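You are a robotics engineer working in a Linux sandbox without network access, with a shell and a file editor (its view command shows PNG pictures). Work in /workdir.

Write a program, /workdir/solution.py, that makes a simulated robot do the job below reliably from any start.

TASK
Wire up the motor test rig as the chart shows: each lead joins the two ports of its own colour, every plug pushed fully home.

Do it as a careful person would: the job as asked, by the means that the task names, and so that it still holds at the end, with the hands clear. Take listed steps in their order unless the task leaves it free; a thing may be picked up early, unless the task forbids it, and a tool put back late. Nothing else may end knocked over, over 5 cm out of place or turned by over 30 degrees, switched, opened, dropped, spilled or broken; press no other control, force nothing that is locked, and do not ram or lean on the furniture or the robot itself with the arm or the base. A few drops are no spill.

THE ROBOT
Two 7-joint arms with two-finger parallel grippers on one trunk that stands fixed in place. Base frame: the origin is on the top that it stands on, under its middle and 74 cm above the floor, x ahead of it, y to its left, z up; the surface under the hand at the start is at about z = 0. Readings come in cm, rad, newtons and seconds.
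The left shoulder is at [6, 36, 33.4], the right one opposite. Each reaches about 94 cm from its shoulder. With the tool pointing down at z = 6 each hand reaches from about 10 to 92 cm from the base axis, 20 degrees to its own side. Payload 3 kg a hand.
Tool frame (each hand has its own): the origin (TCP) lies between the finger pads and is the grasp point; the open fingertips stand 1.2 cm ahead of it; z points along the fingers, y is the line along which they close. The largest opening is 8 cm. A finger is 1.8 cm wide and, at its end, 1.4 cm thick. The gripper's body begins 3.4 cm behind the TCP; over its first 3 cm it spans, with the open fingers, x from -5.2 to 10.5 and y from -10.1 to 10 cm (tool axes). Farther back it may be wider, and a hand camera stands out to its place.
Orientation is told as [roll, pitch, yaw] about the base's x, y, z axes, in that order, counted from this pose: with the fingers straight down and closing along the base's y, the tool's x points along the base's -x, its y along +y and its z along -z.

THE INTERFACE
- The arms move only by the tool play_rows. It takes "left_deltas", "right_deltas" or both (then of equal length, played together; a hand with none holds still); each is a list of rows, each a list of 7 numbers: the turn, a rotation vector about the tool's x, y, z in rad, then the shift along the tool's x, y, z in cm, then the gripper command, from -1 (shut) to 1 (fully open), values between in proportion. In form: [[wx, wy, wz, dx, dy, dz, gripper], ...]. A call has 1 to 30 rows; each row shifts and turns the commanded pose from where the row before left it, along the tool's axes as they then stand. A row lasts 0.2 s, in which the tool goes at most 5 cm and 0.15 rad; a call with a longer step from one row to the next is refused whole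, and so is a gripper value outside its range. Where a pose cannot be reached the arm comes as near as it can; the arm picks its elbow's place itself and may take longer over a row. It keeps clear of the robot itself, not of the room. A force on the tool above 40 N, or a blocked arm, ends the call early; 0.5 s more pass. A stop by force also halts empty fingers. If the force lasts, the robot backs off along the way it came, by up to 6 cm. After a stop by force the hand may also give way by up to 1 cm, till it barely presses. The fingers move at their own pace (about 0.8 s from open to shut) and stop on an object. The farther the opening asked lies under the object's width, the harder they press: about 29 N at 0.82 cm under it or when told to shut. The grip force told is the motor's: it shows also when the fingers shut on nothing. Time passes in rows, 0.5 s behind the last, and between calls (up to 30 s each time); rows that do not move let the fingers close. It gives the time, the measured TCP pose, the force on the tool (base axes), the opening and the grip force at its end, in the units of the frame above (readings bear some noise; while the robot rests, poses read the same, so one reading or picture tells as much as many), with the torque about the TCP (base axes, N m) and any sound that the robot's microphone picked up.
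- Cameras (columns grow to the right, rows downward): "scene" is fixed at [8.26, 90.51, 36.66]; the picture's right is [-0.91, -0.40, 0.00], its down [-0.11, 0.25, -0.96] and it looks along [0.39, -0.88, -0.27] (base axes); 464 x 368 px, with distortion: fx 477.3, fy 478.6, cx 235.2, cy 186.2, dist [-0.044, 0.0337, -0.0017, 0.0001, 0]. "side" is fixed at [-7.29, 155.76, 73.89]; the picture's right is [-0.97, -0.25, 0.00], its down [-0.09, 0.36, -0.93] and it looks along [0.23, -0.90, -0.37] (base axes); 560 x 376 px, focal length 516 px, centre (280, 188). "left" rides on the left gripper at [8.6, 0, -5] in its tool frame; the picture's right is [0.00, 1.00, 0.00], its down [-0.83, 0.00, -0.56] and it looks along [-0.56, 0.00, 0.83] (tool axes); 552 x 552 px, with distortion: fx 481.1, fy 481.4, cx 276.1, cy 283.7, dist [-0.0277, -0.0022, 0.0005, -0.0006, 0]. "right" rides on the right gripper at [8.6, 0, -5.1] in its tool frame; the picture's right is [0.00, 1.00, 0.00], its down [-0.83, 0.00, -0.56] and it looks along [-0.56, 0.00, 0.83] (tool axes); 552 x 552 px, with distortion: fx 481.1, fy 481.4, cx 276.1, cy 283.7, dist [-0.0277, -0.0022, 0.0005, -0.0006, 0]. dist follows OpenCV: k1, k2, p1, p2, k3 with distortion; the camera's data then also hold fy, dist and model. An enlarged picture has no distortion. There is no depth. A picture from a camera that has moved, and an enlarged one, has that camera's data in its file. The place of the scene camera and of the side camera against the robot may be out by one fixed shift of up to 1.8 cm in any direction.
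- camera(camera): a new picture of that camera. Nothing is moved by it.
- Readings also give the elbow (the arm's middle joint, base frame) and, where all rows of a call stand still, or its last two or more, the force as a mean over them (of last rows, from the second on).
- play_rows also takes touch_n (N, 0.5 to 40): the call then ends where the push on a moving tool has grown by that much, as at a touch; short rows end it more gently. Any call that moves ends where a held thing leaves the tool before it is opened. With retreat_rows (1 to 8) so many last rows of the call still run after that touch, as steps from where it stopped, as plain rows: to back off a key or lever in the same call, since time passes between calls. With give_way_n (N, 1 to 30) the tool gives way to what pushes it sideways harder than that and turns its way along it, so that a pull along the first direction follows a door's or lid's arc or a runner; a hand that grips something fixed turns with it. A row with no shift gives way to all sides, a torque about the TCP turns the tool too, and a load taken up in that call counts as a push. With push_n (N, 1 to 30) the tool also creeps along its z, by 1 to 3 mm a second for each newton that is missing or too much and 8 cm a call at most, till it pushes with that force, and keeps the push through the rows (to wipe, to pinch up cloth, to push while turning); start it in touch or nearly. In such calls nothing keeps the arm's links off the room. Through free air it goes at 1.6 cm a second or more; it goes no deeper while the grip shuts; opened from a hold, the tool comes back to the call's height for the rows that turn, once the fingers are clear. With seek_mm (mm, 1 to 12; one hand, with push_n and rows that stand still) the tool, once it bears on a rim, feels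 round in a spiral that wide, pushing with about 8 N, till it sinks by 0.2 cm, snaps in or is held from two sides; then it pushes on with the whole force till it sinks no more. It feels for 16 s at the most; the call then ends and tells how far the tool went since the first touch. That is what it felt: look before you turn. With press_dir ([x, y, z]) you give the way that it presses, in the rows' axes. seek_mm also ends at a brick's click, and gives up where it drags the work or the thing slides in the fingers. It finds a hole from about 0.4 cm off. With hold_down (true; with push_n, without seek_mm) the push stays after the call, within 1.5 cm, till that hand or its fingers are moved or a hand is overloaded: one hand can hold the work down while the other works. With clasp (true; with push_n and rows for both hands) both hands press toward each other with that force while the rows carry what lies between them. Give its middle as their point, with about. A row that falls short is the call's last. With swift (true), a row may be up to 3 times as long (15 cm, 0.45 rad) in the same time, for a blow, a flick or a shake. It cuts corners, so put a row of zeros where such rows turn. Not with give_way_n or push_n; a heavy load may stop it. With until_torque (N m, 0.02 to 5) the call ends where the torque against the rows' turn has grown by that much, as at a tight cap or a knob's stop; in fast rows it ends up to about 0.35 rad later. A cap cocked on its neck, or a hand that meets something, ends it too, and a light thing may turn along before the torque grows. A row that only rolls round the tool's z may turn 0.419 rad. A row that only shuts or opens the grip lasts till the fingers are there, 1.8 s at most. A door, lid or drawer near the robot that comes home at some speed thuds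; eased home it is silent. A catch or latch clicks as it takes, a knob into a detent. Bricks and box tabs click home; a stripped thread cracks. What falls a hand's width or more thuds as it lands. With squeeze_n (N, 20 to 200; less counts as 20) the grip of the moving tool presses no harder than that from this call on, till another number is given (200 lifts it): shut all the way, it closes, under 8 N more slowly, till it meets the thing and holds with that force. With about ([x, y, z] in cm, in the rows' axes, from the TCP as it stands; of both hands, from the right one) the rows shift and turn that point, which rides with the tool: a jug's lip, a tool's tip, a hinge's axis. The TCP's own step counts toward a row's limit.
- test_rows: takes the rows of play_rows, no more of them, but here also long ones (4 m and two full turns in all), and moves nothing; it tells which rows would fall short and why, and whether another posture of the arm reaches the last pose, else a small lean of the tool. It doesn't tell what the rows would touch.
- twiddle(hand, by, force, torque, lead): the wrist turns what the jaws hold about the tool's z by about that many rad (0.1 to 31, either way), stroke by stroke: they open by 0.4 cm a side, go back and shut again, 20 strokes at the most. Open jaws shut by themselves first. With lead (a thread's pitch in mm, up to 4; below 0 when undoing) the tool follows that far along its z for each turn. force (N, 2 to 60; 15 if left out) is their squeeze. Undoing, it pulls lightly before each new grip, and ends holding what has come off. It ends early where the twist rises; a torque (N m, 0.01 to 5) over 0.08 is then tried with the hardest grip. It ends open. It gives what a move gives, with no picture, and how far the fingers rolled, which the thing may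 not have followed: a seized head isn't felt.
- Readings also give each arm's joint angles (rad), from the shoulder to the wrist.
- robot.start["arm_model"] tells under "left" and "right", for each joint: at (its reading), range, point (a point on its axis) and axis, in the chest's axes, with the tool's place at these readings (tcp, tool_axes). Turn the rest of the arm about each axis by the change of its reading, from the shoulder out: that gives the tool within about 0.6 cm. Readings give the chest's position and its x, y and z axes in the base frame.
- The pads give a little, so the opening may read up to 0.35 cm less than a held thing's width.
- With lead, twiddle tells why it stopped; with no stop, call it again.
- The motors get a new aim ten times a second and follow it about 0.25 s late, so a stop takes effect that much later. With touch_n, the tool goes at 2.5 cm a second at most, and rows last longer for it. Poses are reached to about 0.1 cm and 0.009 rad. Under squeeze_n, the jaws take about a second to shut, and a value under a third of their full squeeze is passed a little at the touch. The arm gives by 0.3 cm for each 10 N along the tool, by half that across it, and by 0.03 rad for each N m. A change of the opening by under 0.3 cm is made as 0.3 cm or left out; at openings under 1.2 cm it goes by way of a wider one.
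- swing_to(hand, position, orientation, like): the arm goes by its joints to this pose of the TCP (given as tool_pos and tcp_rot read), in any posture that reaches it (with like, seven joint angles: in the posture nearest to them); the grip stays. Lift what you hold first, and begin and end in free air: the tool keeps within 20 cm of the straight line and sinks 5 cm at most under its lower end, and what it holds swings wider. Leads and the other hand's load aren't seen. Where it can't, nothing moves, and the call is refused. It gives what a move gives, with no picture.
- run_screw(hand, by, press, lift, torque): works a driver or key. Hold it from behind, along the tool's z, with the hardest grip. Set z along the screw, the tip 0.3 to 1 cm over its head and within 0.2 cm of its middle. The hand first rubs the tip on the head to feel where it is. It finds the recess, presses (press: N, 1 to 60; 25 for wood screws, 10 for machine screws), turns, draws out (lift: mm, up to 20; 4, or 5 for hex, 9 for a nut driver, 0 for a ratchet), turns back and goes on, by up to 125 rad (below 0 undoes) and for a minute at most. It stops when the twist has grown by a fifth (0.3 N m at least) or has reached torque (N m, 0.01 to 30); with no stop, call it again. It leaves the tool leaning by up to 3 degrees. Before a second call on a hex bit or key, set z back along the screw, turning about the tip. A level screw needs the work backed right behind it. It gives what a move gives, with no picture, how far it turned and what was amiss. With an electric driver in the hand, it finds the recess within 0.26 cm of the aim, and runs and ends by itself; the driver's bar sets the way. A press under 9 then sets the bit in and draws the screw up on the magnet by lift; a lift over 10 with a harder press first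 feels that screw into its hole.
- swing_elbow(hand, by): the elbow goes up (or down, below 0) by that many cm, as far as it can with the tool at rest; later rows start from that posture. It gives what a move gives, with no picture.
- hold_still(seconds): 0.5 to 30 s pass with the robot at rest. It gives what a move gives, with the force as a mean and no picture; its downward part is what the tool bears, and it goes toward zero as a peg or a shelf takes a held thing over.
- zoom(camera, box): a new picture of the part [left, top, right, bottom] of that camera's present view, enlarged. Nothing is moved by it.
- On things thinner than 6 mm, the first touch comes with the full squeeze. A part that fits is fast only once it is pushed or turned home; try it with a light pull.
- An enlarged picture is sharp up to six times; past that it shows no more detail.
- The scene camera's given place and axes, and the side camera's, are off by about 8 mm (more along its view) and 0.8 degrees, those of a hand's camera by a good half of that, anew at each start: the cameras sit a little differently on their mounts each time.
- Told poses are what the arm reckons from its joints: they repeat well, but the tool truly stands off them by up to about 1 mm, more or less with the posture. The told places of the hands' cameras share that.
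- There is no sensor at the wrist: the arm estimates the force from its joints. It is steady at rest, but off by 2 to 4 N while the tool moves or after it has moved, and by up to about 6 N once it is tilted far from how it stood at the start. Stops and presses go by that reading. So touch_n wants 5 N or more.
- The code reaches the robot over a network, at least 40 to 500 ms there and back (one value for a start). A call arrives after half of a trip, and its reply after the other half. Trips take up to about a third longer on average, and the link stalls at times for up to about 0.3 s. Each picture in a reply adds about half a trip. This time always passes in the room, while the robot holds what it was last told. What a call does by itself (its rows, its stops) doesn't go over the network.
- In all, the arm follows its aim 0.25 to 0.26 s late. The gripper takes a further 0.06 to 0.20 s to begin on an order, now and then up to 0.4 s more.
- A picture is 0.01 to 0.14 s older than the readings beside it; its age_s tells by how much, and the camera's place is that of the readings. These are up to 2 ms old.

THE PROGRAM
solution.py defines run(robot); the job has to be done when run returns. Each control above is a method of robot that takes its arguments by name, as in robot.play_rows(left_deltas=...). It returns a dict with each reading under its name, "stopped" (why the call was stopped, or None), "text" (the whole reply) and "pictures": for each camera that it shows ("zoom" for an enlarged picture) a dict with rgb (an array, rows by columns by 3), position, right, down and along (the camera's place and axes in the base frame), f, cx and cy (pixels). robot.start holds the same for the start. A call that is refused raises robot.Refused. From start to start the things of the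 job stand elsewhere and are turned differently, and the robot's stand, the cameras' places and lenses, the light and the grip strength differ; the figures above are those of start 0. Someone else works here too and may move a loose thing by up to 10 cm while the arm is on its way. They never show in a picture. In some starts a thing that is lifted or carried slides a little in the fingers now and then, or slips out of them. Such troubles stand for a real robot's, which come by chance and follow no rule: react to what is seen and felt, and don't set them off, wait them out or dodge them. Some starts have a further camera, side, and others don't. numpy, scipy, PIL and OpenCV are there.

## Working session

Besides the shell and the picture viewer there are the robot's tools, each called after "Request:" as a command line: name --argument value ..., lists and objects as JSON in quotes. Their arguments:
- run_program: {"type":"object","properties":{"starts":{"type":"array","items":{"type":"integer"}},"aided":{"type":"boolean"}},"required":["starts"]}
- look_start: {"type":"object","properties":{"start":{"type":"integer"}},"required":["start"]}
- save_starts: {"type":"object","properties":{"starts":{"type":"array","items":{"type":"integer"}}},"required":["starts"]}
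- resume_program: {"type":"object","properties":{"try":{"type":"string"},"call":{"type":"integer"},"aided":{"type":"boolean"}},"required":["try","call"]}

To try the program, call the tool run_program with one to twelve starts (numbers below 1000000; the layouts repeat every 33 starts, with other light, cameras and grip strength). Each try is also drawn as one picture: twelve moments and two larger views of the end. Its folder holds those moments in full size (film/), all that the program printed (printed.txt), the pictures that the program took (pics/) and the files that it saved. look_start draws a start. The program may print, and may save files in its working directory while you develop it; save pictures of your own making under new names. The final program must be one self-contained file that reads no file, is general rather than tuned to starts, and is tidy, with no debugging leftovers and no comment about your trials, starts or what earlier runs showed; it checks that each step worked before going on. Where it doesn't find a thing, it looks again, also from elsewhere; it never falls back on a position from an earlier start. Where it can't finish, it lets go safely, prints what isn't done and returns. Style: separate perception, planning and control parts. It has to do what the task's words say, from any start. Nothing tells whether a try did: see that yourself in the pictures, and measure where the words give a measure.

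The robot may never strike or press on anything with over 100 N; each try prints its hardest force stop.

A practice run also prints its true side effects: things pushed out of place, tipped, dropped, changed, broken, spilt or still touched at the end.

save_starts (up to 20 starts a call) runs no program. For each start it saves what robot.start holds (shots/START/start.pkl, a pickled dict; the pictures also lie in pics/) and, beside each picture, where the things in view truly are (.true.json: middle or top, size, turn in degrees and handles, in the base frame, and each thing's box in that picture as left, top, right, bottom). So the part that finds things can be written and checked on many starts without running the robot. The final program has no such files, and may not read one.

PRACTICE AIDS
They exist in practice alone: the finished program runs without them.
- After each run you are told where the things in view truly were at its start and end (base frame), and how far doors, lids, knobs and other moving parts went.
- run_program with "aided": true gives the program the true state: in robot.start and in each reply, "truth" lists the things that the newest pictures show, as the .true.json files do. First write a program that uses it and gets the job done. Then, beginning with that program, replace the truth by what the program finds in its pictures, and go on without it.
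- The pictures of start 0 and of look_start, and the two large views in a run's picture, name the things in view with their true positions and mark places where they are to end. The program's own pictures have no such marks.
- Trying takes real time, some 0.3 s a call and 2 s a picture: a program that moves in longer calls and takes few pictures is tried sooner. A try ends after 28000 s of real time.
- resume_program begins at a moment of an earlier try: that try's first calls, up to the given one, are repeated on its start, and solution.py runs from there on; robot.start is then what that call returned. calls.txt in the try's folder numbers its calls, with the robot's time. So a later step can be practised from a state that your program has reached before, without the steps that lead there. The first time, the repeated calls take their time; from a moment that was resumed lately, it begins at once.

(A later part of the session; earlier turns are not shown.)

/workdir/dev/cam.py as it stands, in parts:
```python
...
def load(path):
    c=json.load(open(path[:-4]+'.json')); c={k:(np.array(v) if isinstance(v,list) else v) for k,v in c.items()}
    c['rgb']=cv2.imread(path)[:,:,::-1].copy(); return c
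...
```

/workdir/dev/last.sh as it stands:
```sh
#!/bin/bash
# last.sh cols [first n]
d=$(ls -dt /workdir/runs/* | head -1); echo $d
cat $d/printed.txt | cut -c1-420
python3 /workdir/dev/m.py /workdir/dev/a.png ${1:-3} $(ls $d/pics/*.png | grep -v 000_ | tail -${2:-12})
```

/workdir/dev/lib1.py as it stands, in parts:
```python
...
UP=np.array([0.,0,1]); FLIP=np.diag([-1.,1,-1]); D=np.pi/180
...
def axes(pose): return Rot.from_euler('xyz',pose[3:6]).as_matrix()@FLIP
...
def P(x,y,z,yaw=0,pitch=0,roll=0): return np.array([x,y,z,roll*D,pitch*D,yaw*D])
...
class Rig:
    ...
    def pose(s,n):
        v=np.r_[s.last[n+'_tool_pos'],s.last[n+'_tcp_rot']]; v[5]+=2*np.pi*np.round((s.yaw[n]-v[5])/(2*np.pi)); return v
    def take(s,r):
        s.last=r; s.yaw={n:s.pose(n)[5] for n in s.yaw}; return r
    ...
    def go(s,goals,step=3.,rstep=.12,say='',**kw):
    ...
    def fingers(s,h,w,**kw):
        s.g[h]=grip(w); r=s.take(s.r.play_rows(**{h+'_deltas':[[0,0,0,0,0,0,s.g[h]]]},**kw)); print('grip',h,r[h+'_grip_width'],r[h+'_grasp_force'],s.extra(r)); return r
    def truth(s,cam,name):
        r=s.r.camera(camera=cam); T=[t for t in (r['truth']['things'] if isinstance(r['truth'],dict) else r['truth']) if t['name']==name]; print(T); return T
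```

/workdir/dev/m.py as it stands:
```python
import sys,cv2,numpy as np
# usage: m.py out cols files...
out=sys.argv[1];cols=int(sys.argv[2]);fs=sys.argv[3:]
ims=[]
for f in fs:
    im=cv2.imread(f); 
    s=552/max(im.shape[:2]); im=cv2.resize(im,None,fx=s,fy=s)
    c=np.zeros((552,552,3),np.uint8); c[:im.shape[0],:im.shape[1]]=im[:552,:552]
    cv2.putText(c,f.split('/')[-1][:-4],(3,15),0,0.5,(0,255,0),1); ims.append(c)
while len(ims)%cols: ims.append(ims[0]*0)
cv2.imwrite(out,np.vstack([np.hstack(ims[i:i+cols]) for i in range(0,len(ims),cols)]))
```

View /workdir/dev/a.png

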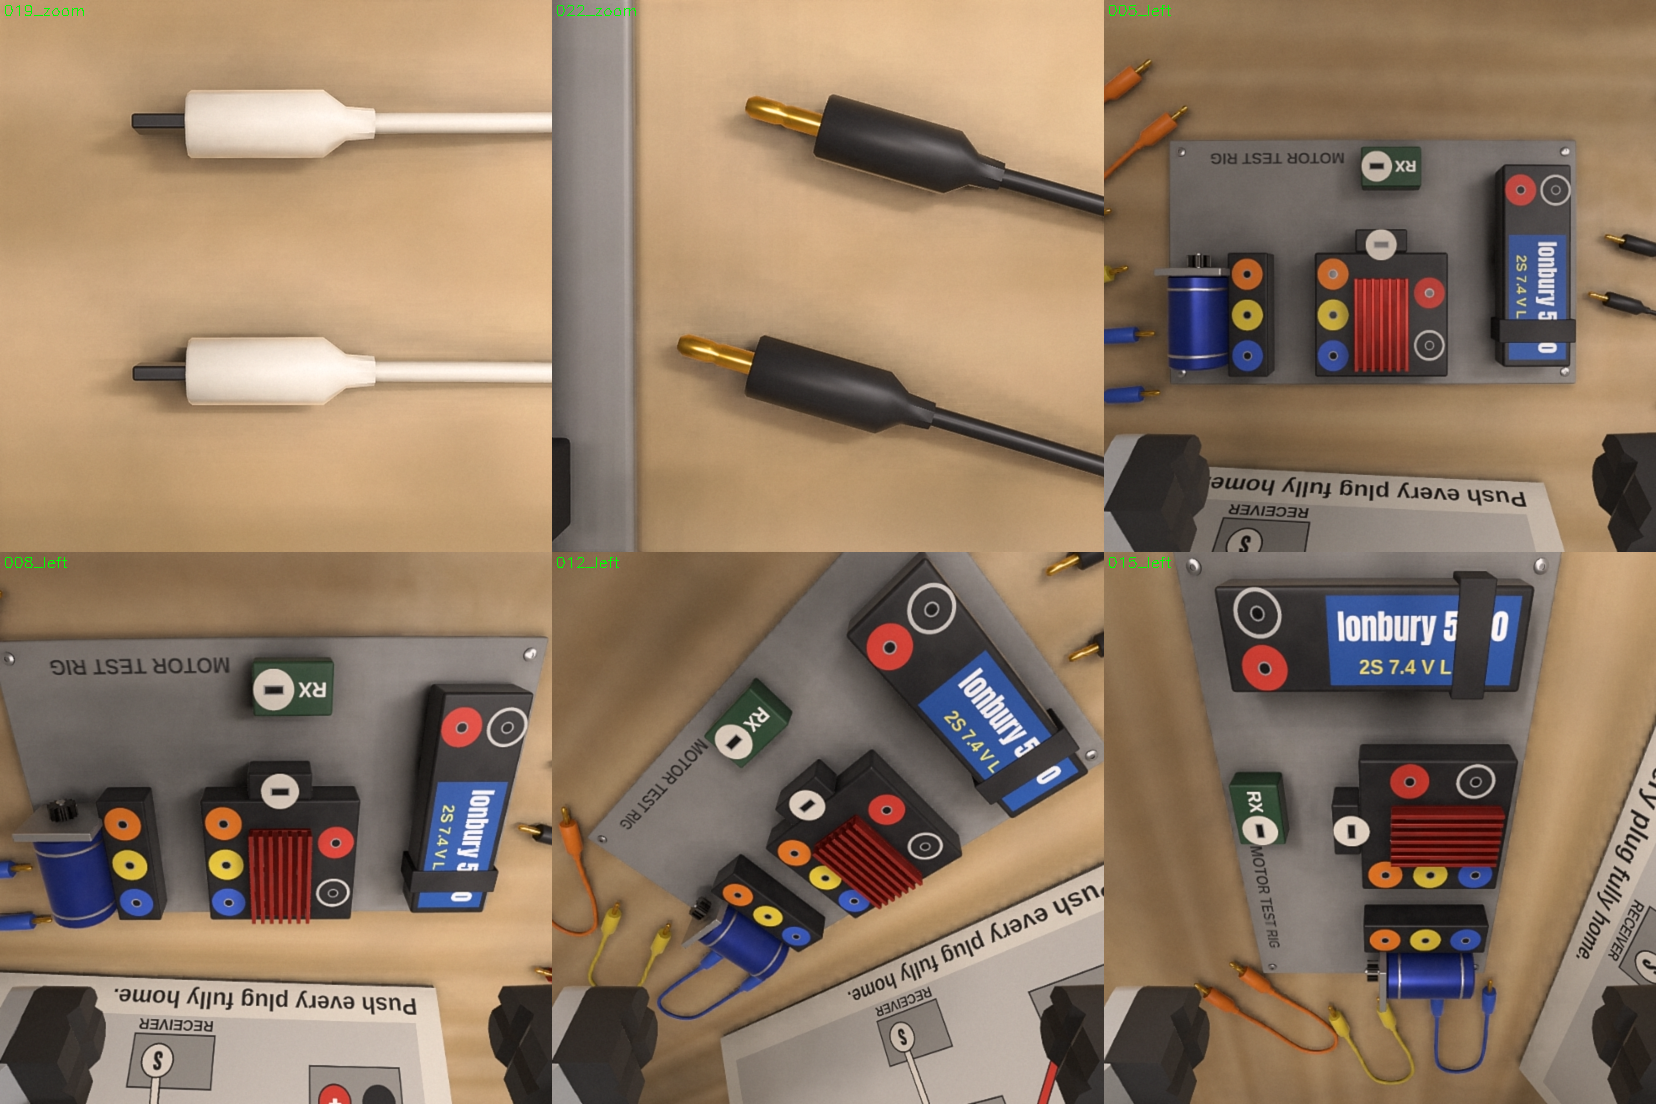

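```bash
cd /workdir; cat dev/lib1.py > solution.py; cat >> solution.py <<'EOF'
def run(robot):
    s=Rig(robot)
    s.fingers('right',3)
    s.go({'left':P(35,30,32,-60)})
    c=np.array([35.0,-17.2,0.55]); yaw=-72; a=np.array([-np.cos(yaw*D),-np.sin(yaw*D),0]); th=48
    g=c-0.6*a
    s.go({'right':P(38,-20,25,yaw,20)})
    s.go({'right':P(g[0],g[1],8,yaw,th)})
    s.go({'right':P(g[0],g[1],2.5,yaw,th)},step=2)
    s.go({'right':P(g[0],g[1],1.0,yaw,th)},step=.3,touch_n=7)
    p=s.pose('right'); p[2]+=.12; s.go({'right':p})
    s.fingers('right',0)
    s.truth('right','yellow plug')
    s.go({'right':P(g[0],g[1],15,yaw,th)},step=2)
    s.go({'right':P(36,-8,17,0,-(90-th))},step=2)
    r=robot.camera(camera='right'); print([t for t in r['truth']['things'] if 'yellow' in t['name']])
    robot.camera(camera='scene')
    robot.zoom(camera='scene',box=[220,100,340,220])
EOF
```

```text
(no output)
```

Request:
run_program --starts '[0]' --aided true

```text
start 0: the program crashed; ended at 20 s after 12 calls; force stops 0; side effects: yellow lead b is still touched; picture: runs/010_start0/film.png
truly, at the start (base frame, cm): red lead middle [49.9, 33.1, 0.3]; red plug middle [45.2, 26.7, 0.6], turned 162.0 degrees; red plug middle [49.3, 25.2, 0.6], turned 162.0 degrees; black lead middle [37.0, 29.1, 0.3]; black plug middle [32.7, 22.3, 0.6], turned 165.0 degrees; black plug middle [37.0, 21.1, 0.6], turned 166.0 degrees; blue lead middle [42.1, -22.8, 0.3]; yellow lead middle [35.1, -25.2, 0.3]; yellow plug middle [30.8, -18.5, 0.6], turned -162.0 degrees; yellow plug middle [35.0, -17.2, 0.6], turned -162.0 degrees; orange lead middle [27.0, -19.9, 0.3]; orange plug middle [20.6, -15.2, 0.6], turned -140.0 degrees; orange plug middle [24.0, -12.4,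 0.6], turned -140.0 degrees; white lead middle [23.7, 34.5, 0.3]; white plug middle [21.5, 27.1, 0.6], turned -129.0 degrees; white plug middle [25.9, 27.1, 0.6], turned -163.0 degrees
truly, at the end (base frame, cm): red lead middle [49.9, 33.1, 0.3]; red plug middle [45.2, 26.7, 0.6], turned 162.0 degrees; red plug middle [49.3, 25.2, 0.6], turned 162.0 degrees; black lead middle [37.0, 29.1, 0.3]; black plug middle [32.7, 22.3, 0.6], turned 165.0 degrees; black plug middle [37.0, 21.1, 0.6], turned 166.0 degrees; blue lead middle [42.1, -22.8, 0.3]; blue plug middle [43.7, -15.0, 0.6], turned -174.0 degrees; yellow lead middle [40.7, -12.2, 15.6]; yellow plug middle [39.4, -13.6, 4.1], turned -129.0 degrees; yellow plug middle [37.0, -8.1, 16.3], turned 180.0 degrees; orange lead middle [27.0, -19.9, 0.3]; orange plug middle [20.6, -15.2, 0.6], turned -140.0 degrees; orange plug middle [24.0, -12.4, 0.6], turned -140.0 degrees; white lead middle [23.7, 34.5, 0.3]; white plug middle [21.5, 27.1, 0.6], turned -129.0 degrees
grip right 3.01 0.1 
 left t=3.8 [34.97 29.94 31.99] [  0.23   0.11 -60.1 ] F=[1.9, 0.2, -0.1] w=8.0 q=[ 0.18 -0.83  0.03  2.82  0.02  1.15 -0.86]  
 right t=6.6 [ 38.01 -20.04  25.01] [ -0.17  20.23 -72.19] F=[0.5, -0.5, 0.8] w=3.01 q=[ 0.25 -0.46  0.08  2.78  0.51  0.89  1.25]  
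 right t=8.3 [ 35.19 -17.75   7.93] [  0.29  48.01 -71.79] F=[0.2, -0.3, -1.6] w=3.01 q=[ 0.36  0.16 -0.1   2.73  1.32  0.89  0.31]  
 right t=9.5 [ 35.14 -17.9    2.5 ] [  0.17  47.9  -71.91] F=[0.3, 0.2, -1.0] w=3.01 q=[ 0.35  0.37 -0.07  2.65  1.44  0.87  0.16]  
 right t=11.4 [ 35.18 -17.76   1.49] [  0.11  47.78 -72.02] F=[1.0, -1.7, 0.1] w=3.01 q=[ 0.35  0.41 -0.07  2.63  1.46  0.87  0.13] SHORT [-0.01  0.01  0.49  0.   -0.   -0.  ] stopped in row 6 (right hand): the force on the tool changed by as much as was asked; the commanded pose now lies on the row's line, as far along as the tool got
 right t=12.2 [ 35.2  -17.78   1.59] [  0.23  47.78 -71.91] F=[0.3, -0.7, -1.7] w=3.01 q=[ 0.35  0.4  -0.07  2.63  1.46  0.87  0.13]  
grip right 1.01 28.5 
[{'name': 'yellow plug', 'centre': [30.8, -18.5, 0.6], 'size': [1.1, 1.1, 4.7], 'yaw': -162.0, 'tilt': 90, 'foot_top_z': [0.0, 1.1]}, {'name': 'yellow plug', 'centre': [35.0, -17.2, 0.6], 'size': [1.1, 1.1, 4.7], 'yaw': -22.0, 'tilt': 90, 'foot_top_z': [0.0, 1.1]}]
 right t=15.4 [ 35.08 -17.76  15.02] [  0.11  48.13 -71.79] F=[-0.1, 0.9, -2.9] w=1.01 q=[ 0.34 -0.1  -0.1   2.81  1.14  0.94  0.55]  
 right t=19.6 [36.01 -7.98 16.91] [  0.   -41.88   0.06] F=[1.4, 1.9, -0.1] w=1.01 q=[-0.53 -0.65  1.35  2.83 -1.11 -0.07  2.05]  
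Traceback (most recent call last):
  File "solution.py", line 77, in run
    r=robot.camera(camera='right'); print([t for t in r['truth']['things'] if 'yellow' in t['name']])
                                                      ~~~~~~~~~~^^^^^^^^^^
TypeError: list indices must be integers or slices, not str
```

View /workdir/runs/010_start0/film.png

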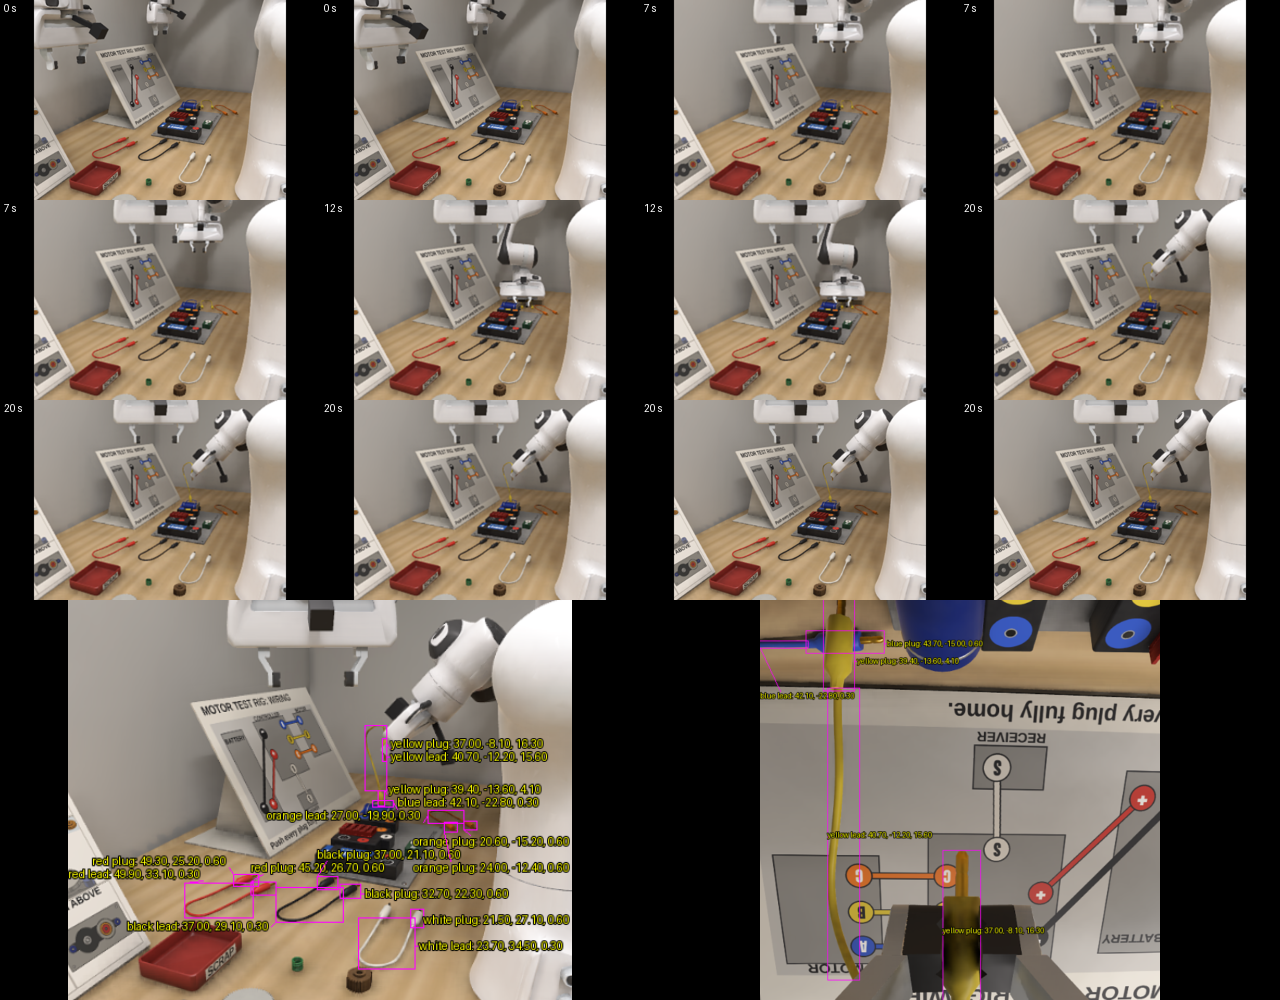

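```bash
cd /workdir; cat runs/010_start0/calls.txt | cut -c1-150; sed -i "s/T=\[t for t in (r\['truth'\]\['things'\] if isinstance(r\['truth'\],dict) else r\['truth'\]) if t\['name'\]==name\]/T=[t for t in r['truth'] if name in t['name']]/" dev/lib1.py; cat dev/lib1.py > solution.py; cat >> solution.py <<'EOF'
def run(robot):
    s=Rig(robot); print(s.g)
    s.g['right']=-1
    x,y=36.6,-5.63
    s.go({'right':P(x,y,6.3,0,-42)},step=1.5)
    s.take(robot.hold_still(seconds=1))
    s.truth('right','yellow')
    robot.zoom(camera='scene',box=[270,170,350,250])
    for z in np.arange(5.8,3.7,-.2):
        r=s.go({'right':P(x,y,z,0,-42)},step=.2)
    s.truth('right','yellow')
    robot.zoom(camera='scene',box=[270,170,350,250])
    s.go({'right':P(x,y,4.2,0,-42)},step=.2)
    s.fingers('right',3)
    s.go({'right':P(x-6,y,12,0,-42)},step=1.5)
    s.truth('right','yellow')
    robot.zoom(camera='scene',box=[240,130,380,270])
EOF
```

```text
1 1.2 s play_rows
2 3.8 s play_rows
3 6.6 s play_rows
4 8.3 s play_rows
5 9.5 s play_rows
6 11.4 s play_rows
7 12.2 s play_rows
8 13.3 s play_rows
9 13.4 s camera
10 15.4 s play_rows
11 19.6 s play_rows
12 19.7 s camera
```

Request:
resume_program --try "010_start0" --call 11 --aided true

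```text
start 0: the program ran to its end; ended at 46 s after 22 calls; force stops 7, the hardest at 45 N; side effects: none; picture: runs/011_start0/film.png
truly, at the start (base frame, cm): red lead middle [49.9, 33.1, 0.3]; red plug middle [45.2, 26.7, 0.6], turned 162.0 degrees; red plug middle [49.3, 25.2, 0.6], turned 162.0 degrees; black lead middle [37.0, 29.1, 0.3]; black plug middle [32.7, 22.3, 0.6], turned 165.0 degrees; black plug middle [37.0, 21.1, 0.6], turned 166.0 degrees; blue lead middle [42.1, -22.8, 0.3]; yellow lead middle [35.1, -25.2, 0.3]; yellow plug middle [30.8, -18.5, 0.6], turned -162.0 degrees; yellow plug middle [35.0, -17.2, 0.6], turned -162.0 degrees; orange lead middle [27.0, -19.9, 0.3]; orange plug middle [20.6, -15.2, 0.6], turned -140.0 degrees; orange plug middle [24.0, -12.4, 0.6], turned -140.0 degrees; white lead middle [23.7, 34.5, 0.3]; white plug middle [21.5, 27.1, 0.6], turned -129.0 degrees; white plug middle [25.9, 27.1, 0.6], turned -163.0 degrees
truly, at the end (base frame, cm): red lead middle [49.9, 33.1, 0.3]; red plug middle [45.2, 26.7, 0.6], turned 162.0 degrees; red plug middle [49.3, 25.2, 0.6], turned 162.0 degrees; black lead middle [37.0, 29.1, 0.3]; black plug middle [32.7, 22.3, 0.6], turned 165.0 degrees; black plug middle [37.0, 21.1, 0.6], turned 166.0 degrees; blue lead middle [42.1, -22.9, 0.3]; blue plug middle [39.4, -15.4, 0.6], turned -176.0 degrees; blue plug middle [43.7, -15.0, 0.6], turned -174.0 degrees; yellow lead middle [46.4, -4.7, 2.3]; yellow plug middle [40.1, -11.9, 1.1], turned -150.0 degrees; yellow plug middle [39.5, -2.8, 1.4], turned 156.0 degrees; orange lead middle [27.0, -19.9, 0.3]; orange plug middle [20.6, -15.2, 0.6], turned -140.0 degrees; orange plug middle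 [24.0, -12.4, 0.6], turned -140.0 degrees; white lead middle [23.7, 34.5, 0.3]
.75  0.33 -0.34  1.15] SHORT [ 0.01 -0.01  1.38 -0.01 -0.01  0.  ] stops so far: 4, the hardest at 45 N | stopped in row 7 (right hand): the force on the tool passed its limit at 45 N (the readings are from after the stop); the commanded pose is now the measured one
 right t=38.6 [36.58 -5.57  5.54] [ -0.92 -42.69   0.23] F=[1.1, 3.0, 4.6] w=1.01 q=[-1.01 -0.86  2.24  2.75  0.34 -0.33  1.15] SHORT [-0.02  0.06  1.54 -0.02 -0.01  0.  ] stops so far: 5, the hardest at 45 N | stopped in row 7 (right hand): the force on the tool passed its limit at 45 N (the readings are from after the stop); the commanded pose is now the measured one
 right t=40.5 [36.53 -5.53  5.52] [ -0.97 -42.86   0.4 ] F=[1.4, 1.9, 5.5] w=1.01 q=[-1.   -0.87  2.24  2.75  0.34 -0.33  1.16] SHORT [-0.07  0.1   1.72 -0.02 -0.01  0.01] stops so far: 6, the hardest at 45 N | stopped in row 7 (right hand): the force on the tool passed its limit at 43 N (the readings are from after the stop); the commanded pose is now the measured one
[{'name': 'yellow lead', 'centre': [42.3, -8.6, 9.7], 'corners': [[37.6, -5.6, 7.2], [41.4, -11.7, 3.8], [45.6, -10.0, 11.6], [37.7, -5.6, 8.9]], 'top_z': 13.2}, {'name': 'yellow plug', 'centre': [40.1, -12.0, 2.0], 'size': [1.1, 1.1, 4.7], 'yaw': -132.0, 'tilt': 35, 'foot_top_z': [-0.4, 4.3]}, {'name': 'yellow plug', 'centre': [37.6, -5.6, 4.9], 'size': [1.1, 1.1, 4.7], 'yaw': 180.0, 'tilt': 1, 'foot_top_z': [2.6, 7.3]}]
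 right t=42.7 [36.61 -5.44  5.4 ] [ -0.92 -42.51   0.23] F=[2.3, 0.4, 6.5] w=1.01 q=[-1.01 -0.87  2.25  2.75  0.33 -0.33  1.16] SHORT [ 0.01  0.19  1.2  -0.02 -0.01  0.  ] stops so far: 7, the hardest at 45 N | stopped in row 7 (right hand): the force on the tool passed its limit at 42 N (the readings are from after the stop); the commanded pose is now the measured one
grip right 2.71 0.1 stops so far: 7, the hardest at 45 N
 right t=45.9 [30.61 -6.32 11.93] [ -0.97 -41.83  -0.11] F=[2.0, -0.7, 0.2] w=3.01 q=[-0.48 -0.74  1.91  2.92  0.46 -0.09  1.1 ] SHORT [ 0.01 -0.69 -0.07 -0.02  0.   -0.  ] stops so far: 7, the hardest at 45 N
[{'name': 'yellow lead', 'centre': [46.4, -4.7, 2.3], 'corners': [[41.3, -1.7, 2.1], [41.9, -10.6, 1.3], [49.8, -6.2, 2.9], [49.6, -2.4, 2.6]], 'top_z': 3.0}, {'name': 'yellow plug', 'centre': [40.1, -11.9, 1.1], 'size': [1.1, 1.1, 4.7], 'yaw': -150.0, 'tilt': 84, 'foot_top_z': [0.3, 1.9]}, {'name': 'yellow plug', 'centre': [39.5, -2.8, 1.4], 'size': [1.1, 1.1, 4.7], 'yaw': 156.0, 'tilt': 72, 'foot_top_z': [-0.1, 2.8]}]
```

```bash
cd /workdir; bash dev/last.sh 3 6 | cut -c1-260 | head -24; python3 -c "
import pickle
s=pickle.load(open('shots/0/start.pkl','rb')); print(s['arm_model']['right']['range'])"
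```

```text
/workdir/runs/011_start0
{'left': 1.0, 'right': -1.0}
 right t=21.8 [36.66 -5.76  6.66] [  0. -42.   0.] F=[1.5, 0.2, 1.6] w=1.01 q=[-0.9  -0.97  1.95  2.76 -0.48 -0.34  1.84]  
[{'name': 'yellow lead', 'centre': [42.5, -9.3, 10.3], 'corners': [[37.8, -5.8, 8.3], [41.3, -12.1, 4.0], [45.7, -11.1, 11.9], [37.9, -5.9, 10.0]], 'top_z': 13.7}, {'name': 'yellow plug', 'centre': [40.2, -12.2, 2.0], 'size': [1.1, 1.1, 4.7], 'yaw': -134.0, 't
 right t=25.7 [36.64 -5.63  5.85] [  0. -42.   0.] F=[1.3, 1.2, 2.3] w=1.01 q=[-0.96 -0.9   2.11  2.77 -0.05 -0.34  1.48]  
 right t=26.6 [36.61 -5.62  5.66] [  0.   -42.11   0.  ] F=[1.5, 0.5, 2.6] w=1.01 q=[-0.96 -0.91  2.11  2.77 -0.05 -0.34  1.48]  
 right t=27.6 [36.61 -5.6   5.57] [ -0.11 -42.23   0.11] F=[4.3, 1.4, 9.2] w=1.01 q=[-0.96 -0.92  2.12  2.77 -0.05 -0.34  1.48]  
 right t=28.9 [36.6  -5.6   5.55] [ -0.52 -42.4    0.4 ] F=[4.5, 0.9, 23.0] w=1.01 q=[-0.97 -0.9   2.15  2.77  0.06 -0.34  1.39]  
 right t=30.3 [36.6  -5.61  5.58] [ -0.4  -42.23   0.23] F=[1.4, 0.5, 4.8] w=1.01 q=[-1.   -0.87  2.2   2.77  0.18 -0.34  1.28] SHORT [ 0.    0.02  0.58 -0.01 -0.    0.  ] stops so far: 1, the hardest at 40 N | stopped in row 3 (right hand): the force on the t
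 right t=31.6 [36.6  -5.61  5.55] [ -0.63 -42.4    0.29] F=[1.5, -0.5, 31.2] w=1.01 q=[-0.99 -0.88  2.2   2.76  0.19 -0.33  1.28] SHORT [ 0.    0.02  0.75 -0.01 -0.01  0.01] stops so far: 1, the hardest at 40 N
 right t=32.7 [36.61 -5.63  5.58] [ -0.57 -42.51   0.17] F=[3.0, 2.0, 4.8] w=1.01 q=[-1.   -0.87  2.21  2.76  0.23 -0.33  1.24] SHORT [ 0.01  0.    0.98 -0.01 -0.01  0.  ] stops so far: 2, the hardest at 42 N | stopped in row 3 (right hand): the force on the t
 right t=34.9 [36.63 -5.65  5.59] [ -0.69 -42.51   0.  ] F=[2.6, 1.8, 4.9] w=1.01 q=[-1.01 -0.86  2.24  2.75  0.33 -0.33  1.15] SHORT [ 0.03 -0.02  1.19 -0.01 -0.01  0.  ] stops so far: 3, the hardest at 43 N | stopped in row 6 (right hand): the force on the t
 right t=36.7 [36.61 -5.64  5.58] [ -0.69 -42.69   0.17] F=[3.8, 1.7, 5.1] w=1.01 q=[-1.01 -0.86  2.25  2.75  0.33 -0.34  1.15] SHORT [ 0.01 -0.01  1.38 -0.01 -0.01  0.  ] stops so far: 4, the hardest at 45 N | stopped in row 7 (right hand): the force on the t
 right t=38.6 [36.58 -5.57  5.54] [ -0.92 -42.69   0.23] F=[1.1, 3.0, 4.6] w=1.01 q=[-1.01 -0.86  2.24  2.75  0.34 -0.33  1.15] SHORT [-0.02  0.06  1.54 -0.02 -0.01  0.  ] stops so far: 5, the hardest at 45 N | stopped in row 7 (right hand): the force on the t
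 right t=40.5 [36.53 -5.53  5.52] [ -0.97 -42.86   0.4 ] F=[1.4, 1.9, 5.5] w=1.01 q=[-1.   -0.87  2.24  2.75  0.34 -0.33  1.16] SHORT [-0.07  0.1   1.72 -0.02 -0.01  0.01] stops so far: 6, the hardest at 45 N | stopped in row 7 (right hand): the force on the t
[{'name': 'yellow lead', 'centre': [42.3, -8.6, 9.7], 'corners': [[37.6, -5.6, 7.2], [41.4, -11.7, 3.8], [45.6, -10.0, 11.6], [37.7, -5.6, 8.9]], 'top_z': 13.2}, {'name': 'yellow plug', 'centre': [40.1, -12.0, 2.0], 'size': [1.1, 1.1, 4.7], 'yaw': -132.0, 'til
 right t=42.7 [36.61 -5.44  5.4 ] [ -0.92 -42.51   0.23] F=[2.3, 0.4, 6.5] w=1.01 q=[-1.01 -0.87  2.25  2.75  0.33 -0.33  1.16] SHORT [ 0.01  0.19  1.2  -0.02 -0.01  0.  ] stops so far: 7, the hardest at 45 N | stopped in row 7 (right hand): the force on the t
grip right 2.71 0.1 stops so far: 7, the hardest at 45 N
 right t=45.9 [30.61 -6.32 11.93] [ -0.97 -41.83  -0.11] F=[2.0, -0.7, 0.2] w=3.01 q=[-0.48 -0.74  1.91  2.92  0.46 -0.09  1.1 ] SHORT [ 0.01 -0.69 -0.07 -0.02  0.   -0.  ] stops so far: 7, the hardest at 45 N
[{'name': 'yellow lead', 'centre': [46.4, -4.7, 2.3], 'corners': [[41.3, -1.7, 2.1], [41.9, -10.6, 1.3], [49.8, -6.2, 2.9], [49.6, -2.4, 2.6]], 'top_z': 3.0}, {'name': 'yellow plug', 'centre': [40.1, -11.9, 1.1], 'size': [1.1, 1.1, 4.7], 'yaw': -150.0, 'tilt':
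[[-2.86234, 2.86234], [-1.72788, 1.72788], [-2.86234, 2.86234], [0.10472, 3.03687], [-2.86234, 2.86234], [-0.57596, 3.12414], [-3.64774, 2.07694]]
```

View /workdir/dev/a.png

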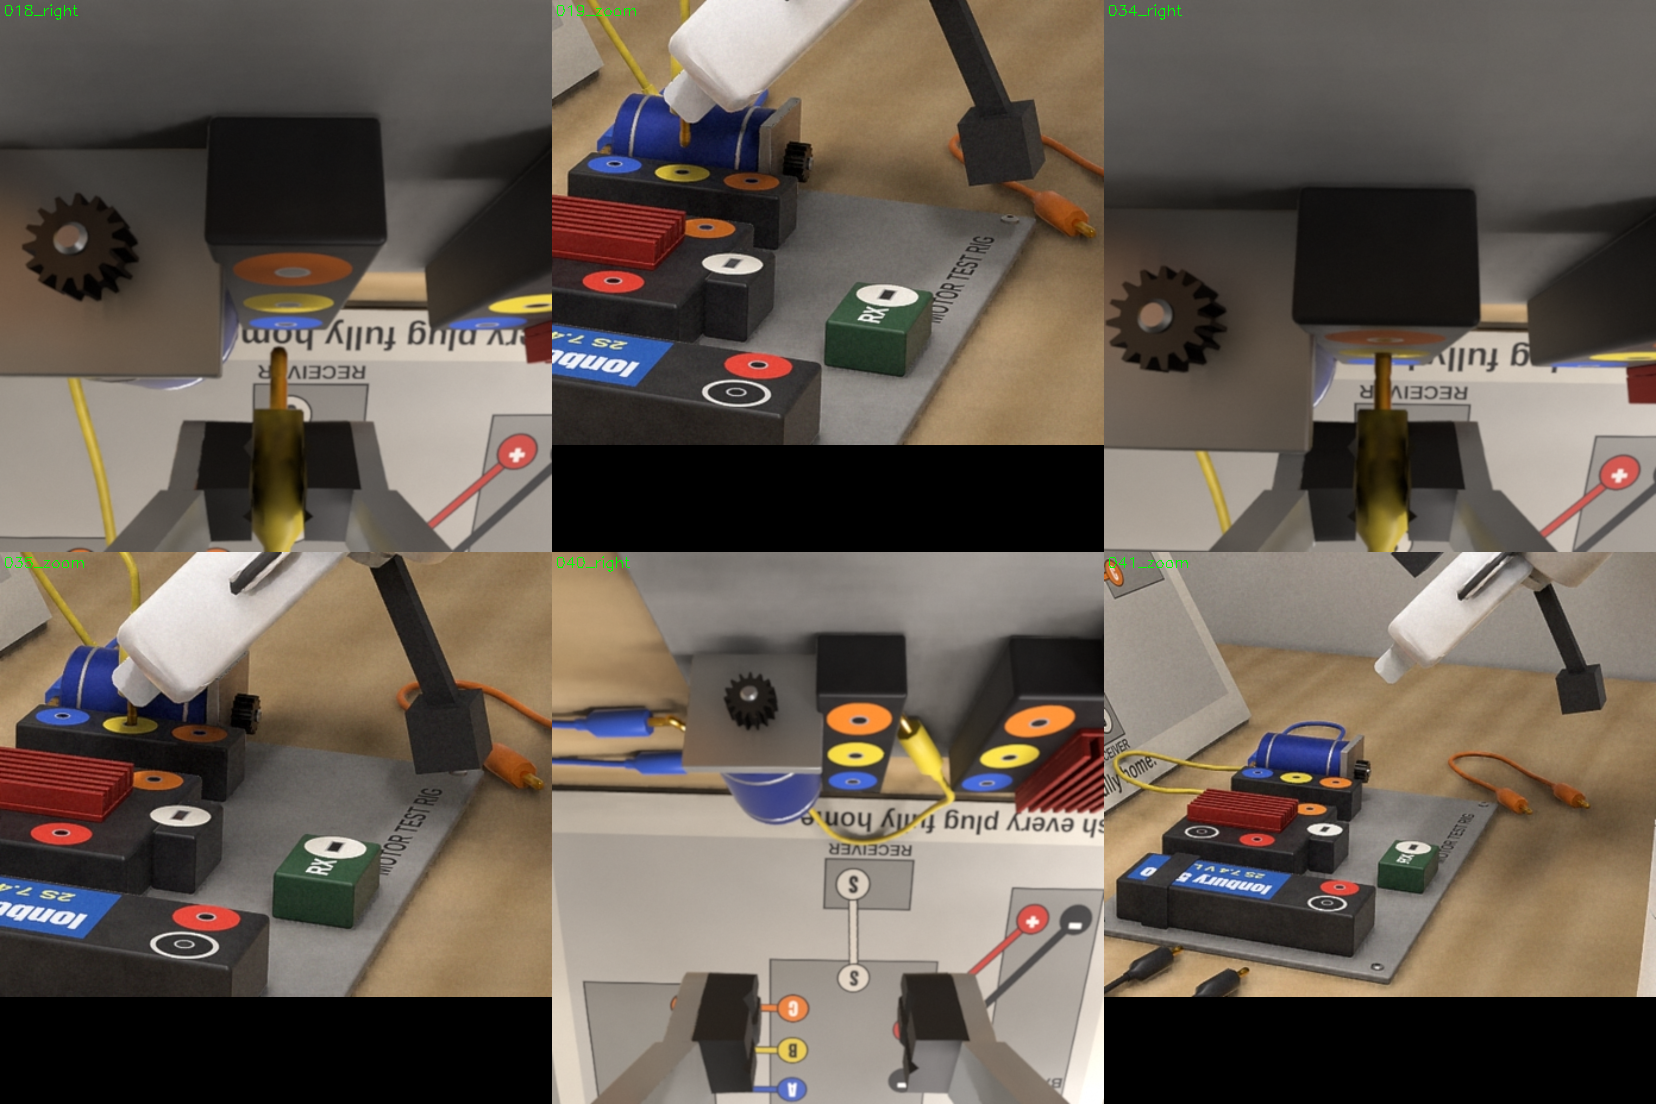

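```bash
cd /workdir; cat dev/lib1.py > solution.py; cat >> solution.py <<'EOF'
def run(robot):
    s=Rig(robot); print(s.g)
    s.g['right']=-1
    x,y=36.6,-5.63
    s.go({'right':P(x,y,6.3,0,-42)},step=1.5)
    s.go({'right':P(x,y,5.7,0,-42)},step=.3)
    d=axes(s.pose('right')).T@-UP
    r=s.take(robot.play_rows(right_deltas=[[0,0,0,0,0,0,-1]]*3,push_n=20,seek_mm=4,press_dir=list(d)))
    print(r['text'])
    s.truth('right','yellow')
    robot.zoom(camera='scene',box=[270,170,350,250])
    s.fingers('right',3)
    s.go({'right':P(x-6,y,12,0,-42)},step=1.5)
    s.truth('right','yellow')
    robot.zoom(camera='scene',box=[240,130,380,270])
EOF
```

```text
(no output)
```

Request:
resume_program --try "010_start0" --call 11 --aided true

```text
start 0: the program ran to its end; ended at 36 s after 9 calls; force stops 0; side effects: none; picture: runs/012_start0/film.png
truly, at the start (base frame, cm): red lead middle [49.9, 33.1, 0.3]; red plug middle [45.2, 26.7, 0.6], turned 162.0 degrees; red plug middle [49.3, 25.2, 0.6], turned 162.0 degrees; black lead middle [37.0, 29.1, 0.3]; black plug middle [32.7, 22.3, 0.6], turned 165.0 degrees; black plug middle [37.0, 21.1, 0.6], turned 166.0 degrees; blue lead middle [42.1, -22.8, 0.3]; yellow lead middle [35.1, -25.2, 0.3]; yellow plug middle [30.8, -18.5, 0.6], turned -162.0 degrees; yellow plug middle [35.0, -17.2, 0.6], turned -162.0 degrees; orange lead middle [27.0, -19.9, 0.3]; orange plug middle [20.6, -15.2, 0.6], turned -140.0 degrees; orange plug middle [24.0, -12.4, 0.6], turned -140.0 degrees; white lead middle [23.7, 34.5, 0.3]; white plug middle [21.5, 27.1, 0.6], turned -129.0 degrees; white plug middle [25.9, 27.1, 0.6], turned -163.0 degrees
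truly, at the end (base frame, cm): red lead middle [49.9, 33.1, 0.3]; red plug middle [45.2, 26.7, 0.6], turned 162.0 degrees; red plug middle [49.3, 25.2, 0.6], turned 162.0 degrees; black lead middle [37.0, 29.1, 0.3]; black plug middle [32.7, 22.3, 0.6], turned 165.0 degrees; black plug middle [37.0, 21.1, 0.6], turned 166.0 degrees; blue lead middle [42.1, -22.8, 0.3]; blue plug middle [39.4, -15.3, 0.6], turned -174.0 degrees; blue plug middle [43.7, -15.0, 0.6], turned -174.0 degrees; yellow lead middle [42.2, -8.4, 7.6]; yellow plug middle [37.3, -12.5, 1.2], turned -99.0 degrees; yellow plug middle [37.7, -5.5, 4.5], turned -179.0 degrees; orange lead middle [27.0, -19.9, 0.3]; orange plug middle [20.6, -15.2, 0.6], turned -140.0 degrees; orange plug middle [24.0, -12.4, 0.6], turned -140.0 degrees; white lead middle [23.7, 34.5, 0.3]
{'left': 1.0, 'right': -1.0}
 right t=21.8 [36.66 -5.76  6.66] [  0. -42.   0.] F=[1.5, 0.2, 1.6] w=1.01 q=[-0.9  -0.97  1.95  2.76 -0.48 -0.34  1.84]  
 right t=23.7 [36.61 -5.65  5.72] [  0.   -42.11   0.11] F=[0.3, -0.6, 2.0] w=1.01 q=[-0.96 -0.92  2.1   2.77 -0.09 -0.34  1.51]  
t: 32.3
left_tool_pos: [35.0, 29.95, 31.99]
left_tcp_rot: [0.004, 0.002, -1.047]
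left_ft_force: [0.3, 0.0, -0.3]
left_mean force: [0.38, -0.03, -0.38]
left_moment: [-0.18, -0.05, -0.05]
left_grip_width: 8.0
left_grasp_force: 0.0
left_joint angles: [0.18, -0.824, 0.026, 2.819, 0.017, 1.147, -0.859]
left_elbow: [-11.38, 38.89, 60.9]
right_tool_pos: [36.59, -5.22, 5.05]
right_tcp_rot: [-0.15, -0.761, 0.103]
right_ft_force: [1.3, 1.8, 2.1]
right_mean force: [0.64, 2.54, 12.3]
right_moment: [-0.08, -0.03, 0.02]
right_grip_width: 1.01
right_grasp_force: 28.9
right_joint angles: [-0.918, -0.944, 2.171, 2.724, 0.199, -0.209, 1.264]
right_elbow: [-5.81, -9.4, 48.21]
right joints allow a turn about the tool's z of: [0.0, -1.396]
the right tool went since the first touch: [-0.03, 0.41, -0.54]
chest position: [0.01, 0.0, 33.41]
chest axes: [[1.0, 0.0, 0.0], [0.0, 1.0, 0.0], [0.0, 0.0, 1.0]]
stops so far: 1
stopped in row 3 (right hand): the arm was blocked (hand on something outside); the commanded pose is now the measured one
[{'name': 'yellow lead', 'centre': [42.2, -8.1, 7.4], 'corners': [[37.6, -5.1, 7.2], [39.3, -11.8, 2.1], [45.9, -9.3, 7.7], [44.5, -7.2, 10.3]], 'top_z': 10.4}, {'name': 'yellow plug', 'centre': [37.4, -12.5, 1.1], 'size': [1.1, 1.1, 4.7], 'yaw': -97.0, 'tilt': 64, 'foot_top_z': [-0.6, 2.8]}, {'name': 'yellow plug', 'centre': [37.7, -5.4, 4.5], 'size': [1.1, 1.1, 4.7], 'yaw': 180.0, 'tilt': 6, 'foot_top_z': [2.1, 6.9]}]
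grip right 2.76 0.0 stops so far: 1
 right t=35.6 [30.63 -6.24 11.87] [ -0.69 -42.    -0.23] F=[2.4, 1.2, -1.4] w=3.01 q=[-0.48 -0.75  1.87  2.93  0.28 -0.1   1.23] SHORT [ 0.03 -0.61 -0.13 -0.01  0.   -0.  ] stops so far: 1
[{'name': 'yellow lead', 'centre': [42.2, -8.4, 7.6], 'corners': [[37.7, -5.3, 7.2], [39.1, -11.8, 2.3], [46.0, -9.4, 8.4], [44.6, -7.5, 10.5]], 'top_z': 10.6}, {'name': 'yellow plug', 'centre': [37.3, -12.5, 1.2], 'size': [1.1, 1.1, 4.7], 'yaw': -99.0, 'tilt': 61, 'foot_top_z': [-0.6, 3.1]}, {'name': 'yellow plug', 'centre': [37.7, -5.5, 4.5], 'size': [1.1, 1.1, 4.7], 'yaw': -179.0, 'tilt': 3, 'foot_top_z': [2.1, 6.9]}]
```

```bash
cd /workdir; bash dev/last.sh 2 6 
```

```text
/workdir/runs/012_start0
{'left': 1.0, 'right': -1.0}
 right t=21.8 [36.66 -5.76  6.66] [  0. -42.   0.] F=[1.5, 0.2, 1.6] w=1.01 q=[-0.9  -0.97  1.95  2.76 -0.48 -0.34  1.84]  
 right t=23.7 [36.61 -5.65  5.72] [  0.   -42.11   0.11] F=[0.3, -0.6, 2.0] w=1.01 q=[-0.96 -0.92  2.1   2.77 -0.09 -0.34  1.51]  
t: 32.3
left_tool_pos: [35.0, 29.95, 31.99]
left_tcp_rot: [0.004, 0.002, -1.047]
left_ft_force: [0.3, 0.0, -0.3]
left_mean force: [0.38, -0.03, -0.38]
left_moment: [-0.18, -0.05, -0.05]
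left_grip_width: 8.0
left_grasp_force: 0.0
left_joint angles: [0.18, -0.824, 0.026, 2.819, 0.017, 1.147, -0.859]
left_elbow: [-11.38, 38.89, 60.9]
right_tool_pos: [36.59, -5.22, 5.05]
right_tcp_rot: [-0.15, -0.761, 0.103]
right_ft_force: [1.3, 1.8, 2.1]
right_mean force: [0.64, 2.54, 12.3]
right_moment: [-0.08, -0.03, 0.02]
right_grip_width: 1.01
right_grasp_force: 28.9
right_joint angles: [-0.918, -0.944, 2.171, 2.724, 0.199, -0.209, 1.264]
right_elbow: [-5.81, -9.4, 48.21]
right joints allow a turn about the tool's z of: [0.0, -1.396]
the right tool went since the first touch: [-0.03, 0.41, -0.54]
chest position: [0.01, 0.0, 33.41]
chest axes: [[1.0, 0.0, 0.0], [0.0, 1.0, 0.0], [0.0, 0.0, 1.0]]
stops so far: 1
stopped in row 3 (right hand): the arm was blocked (hand on something outside); the commanded pose is now the measured one
[{'name': 'yellow lead', 'centre': [42.2, -8.1, 7.4], 'corners': [[37.6, -5.1, 7.2], [39.3, -11.8, 2.1], [45.9, -9.3, 7.7], [44.5, -7.2, 10.3]], 'top_z': 10.4}, {'name': 'yellow plug', 'centre': [37.4, -12.5, 1.1], 'size': [1.1, 1.1, 4.7], 'yaw': -97.0, 'tilt': 64, 'foot_top_z': [-0.6, 2.8]}, {'name': 'yellow plug', 'centre': [37.7, -5.4, 4.5], 'size': [1.1, 1.1, 4.7], 'yaw': 180.0, 'tilt': 6, 'foot_top_z': [2.1, 6.9
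grip right 2.76 0.0 stops so far: 1
 right t=35.6 [30.63 -6.24 11.87] [ -0.69 -42.    -0.23] F=[2.4, 1.2, -1.4] w=3.01 q=[-0.48 -0.75  1.87  2.93  0.28 -0.1   1.23] SHORT [ 0.03 -0.61 -0.13 -0.01  0.   -0.  ] stops so far: 1
[{'name': 'yellow lead', 'centre': [42.2, -8.4, 7.6], 'corners': [[37.7, -5.3, 7.2], [39.1, -11.8, 2.3], [46.0, -9.4, 8.4], [44.6, -7.5, 10.5]], 'top_z': 10.6}, {'name': 'yellow plug', 'centre': [37.3, -12.5, 1.2], 'size': [1.1, 1.1, 4.7], 'yaw': -99.0, 'tilt': 61, 'foot_top_z': [-0.6, 3.1]}, {'name': 'yellow plug', 'centre': [37.7, -5.5, 4.5], 'size': [1.1, 1.1, 4.7], 'yaw': -179.0, 'tilt': 3, 'foot_top_z': [2.1, 6.
```

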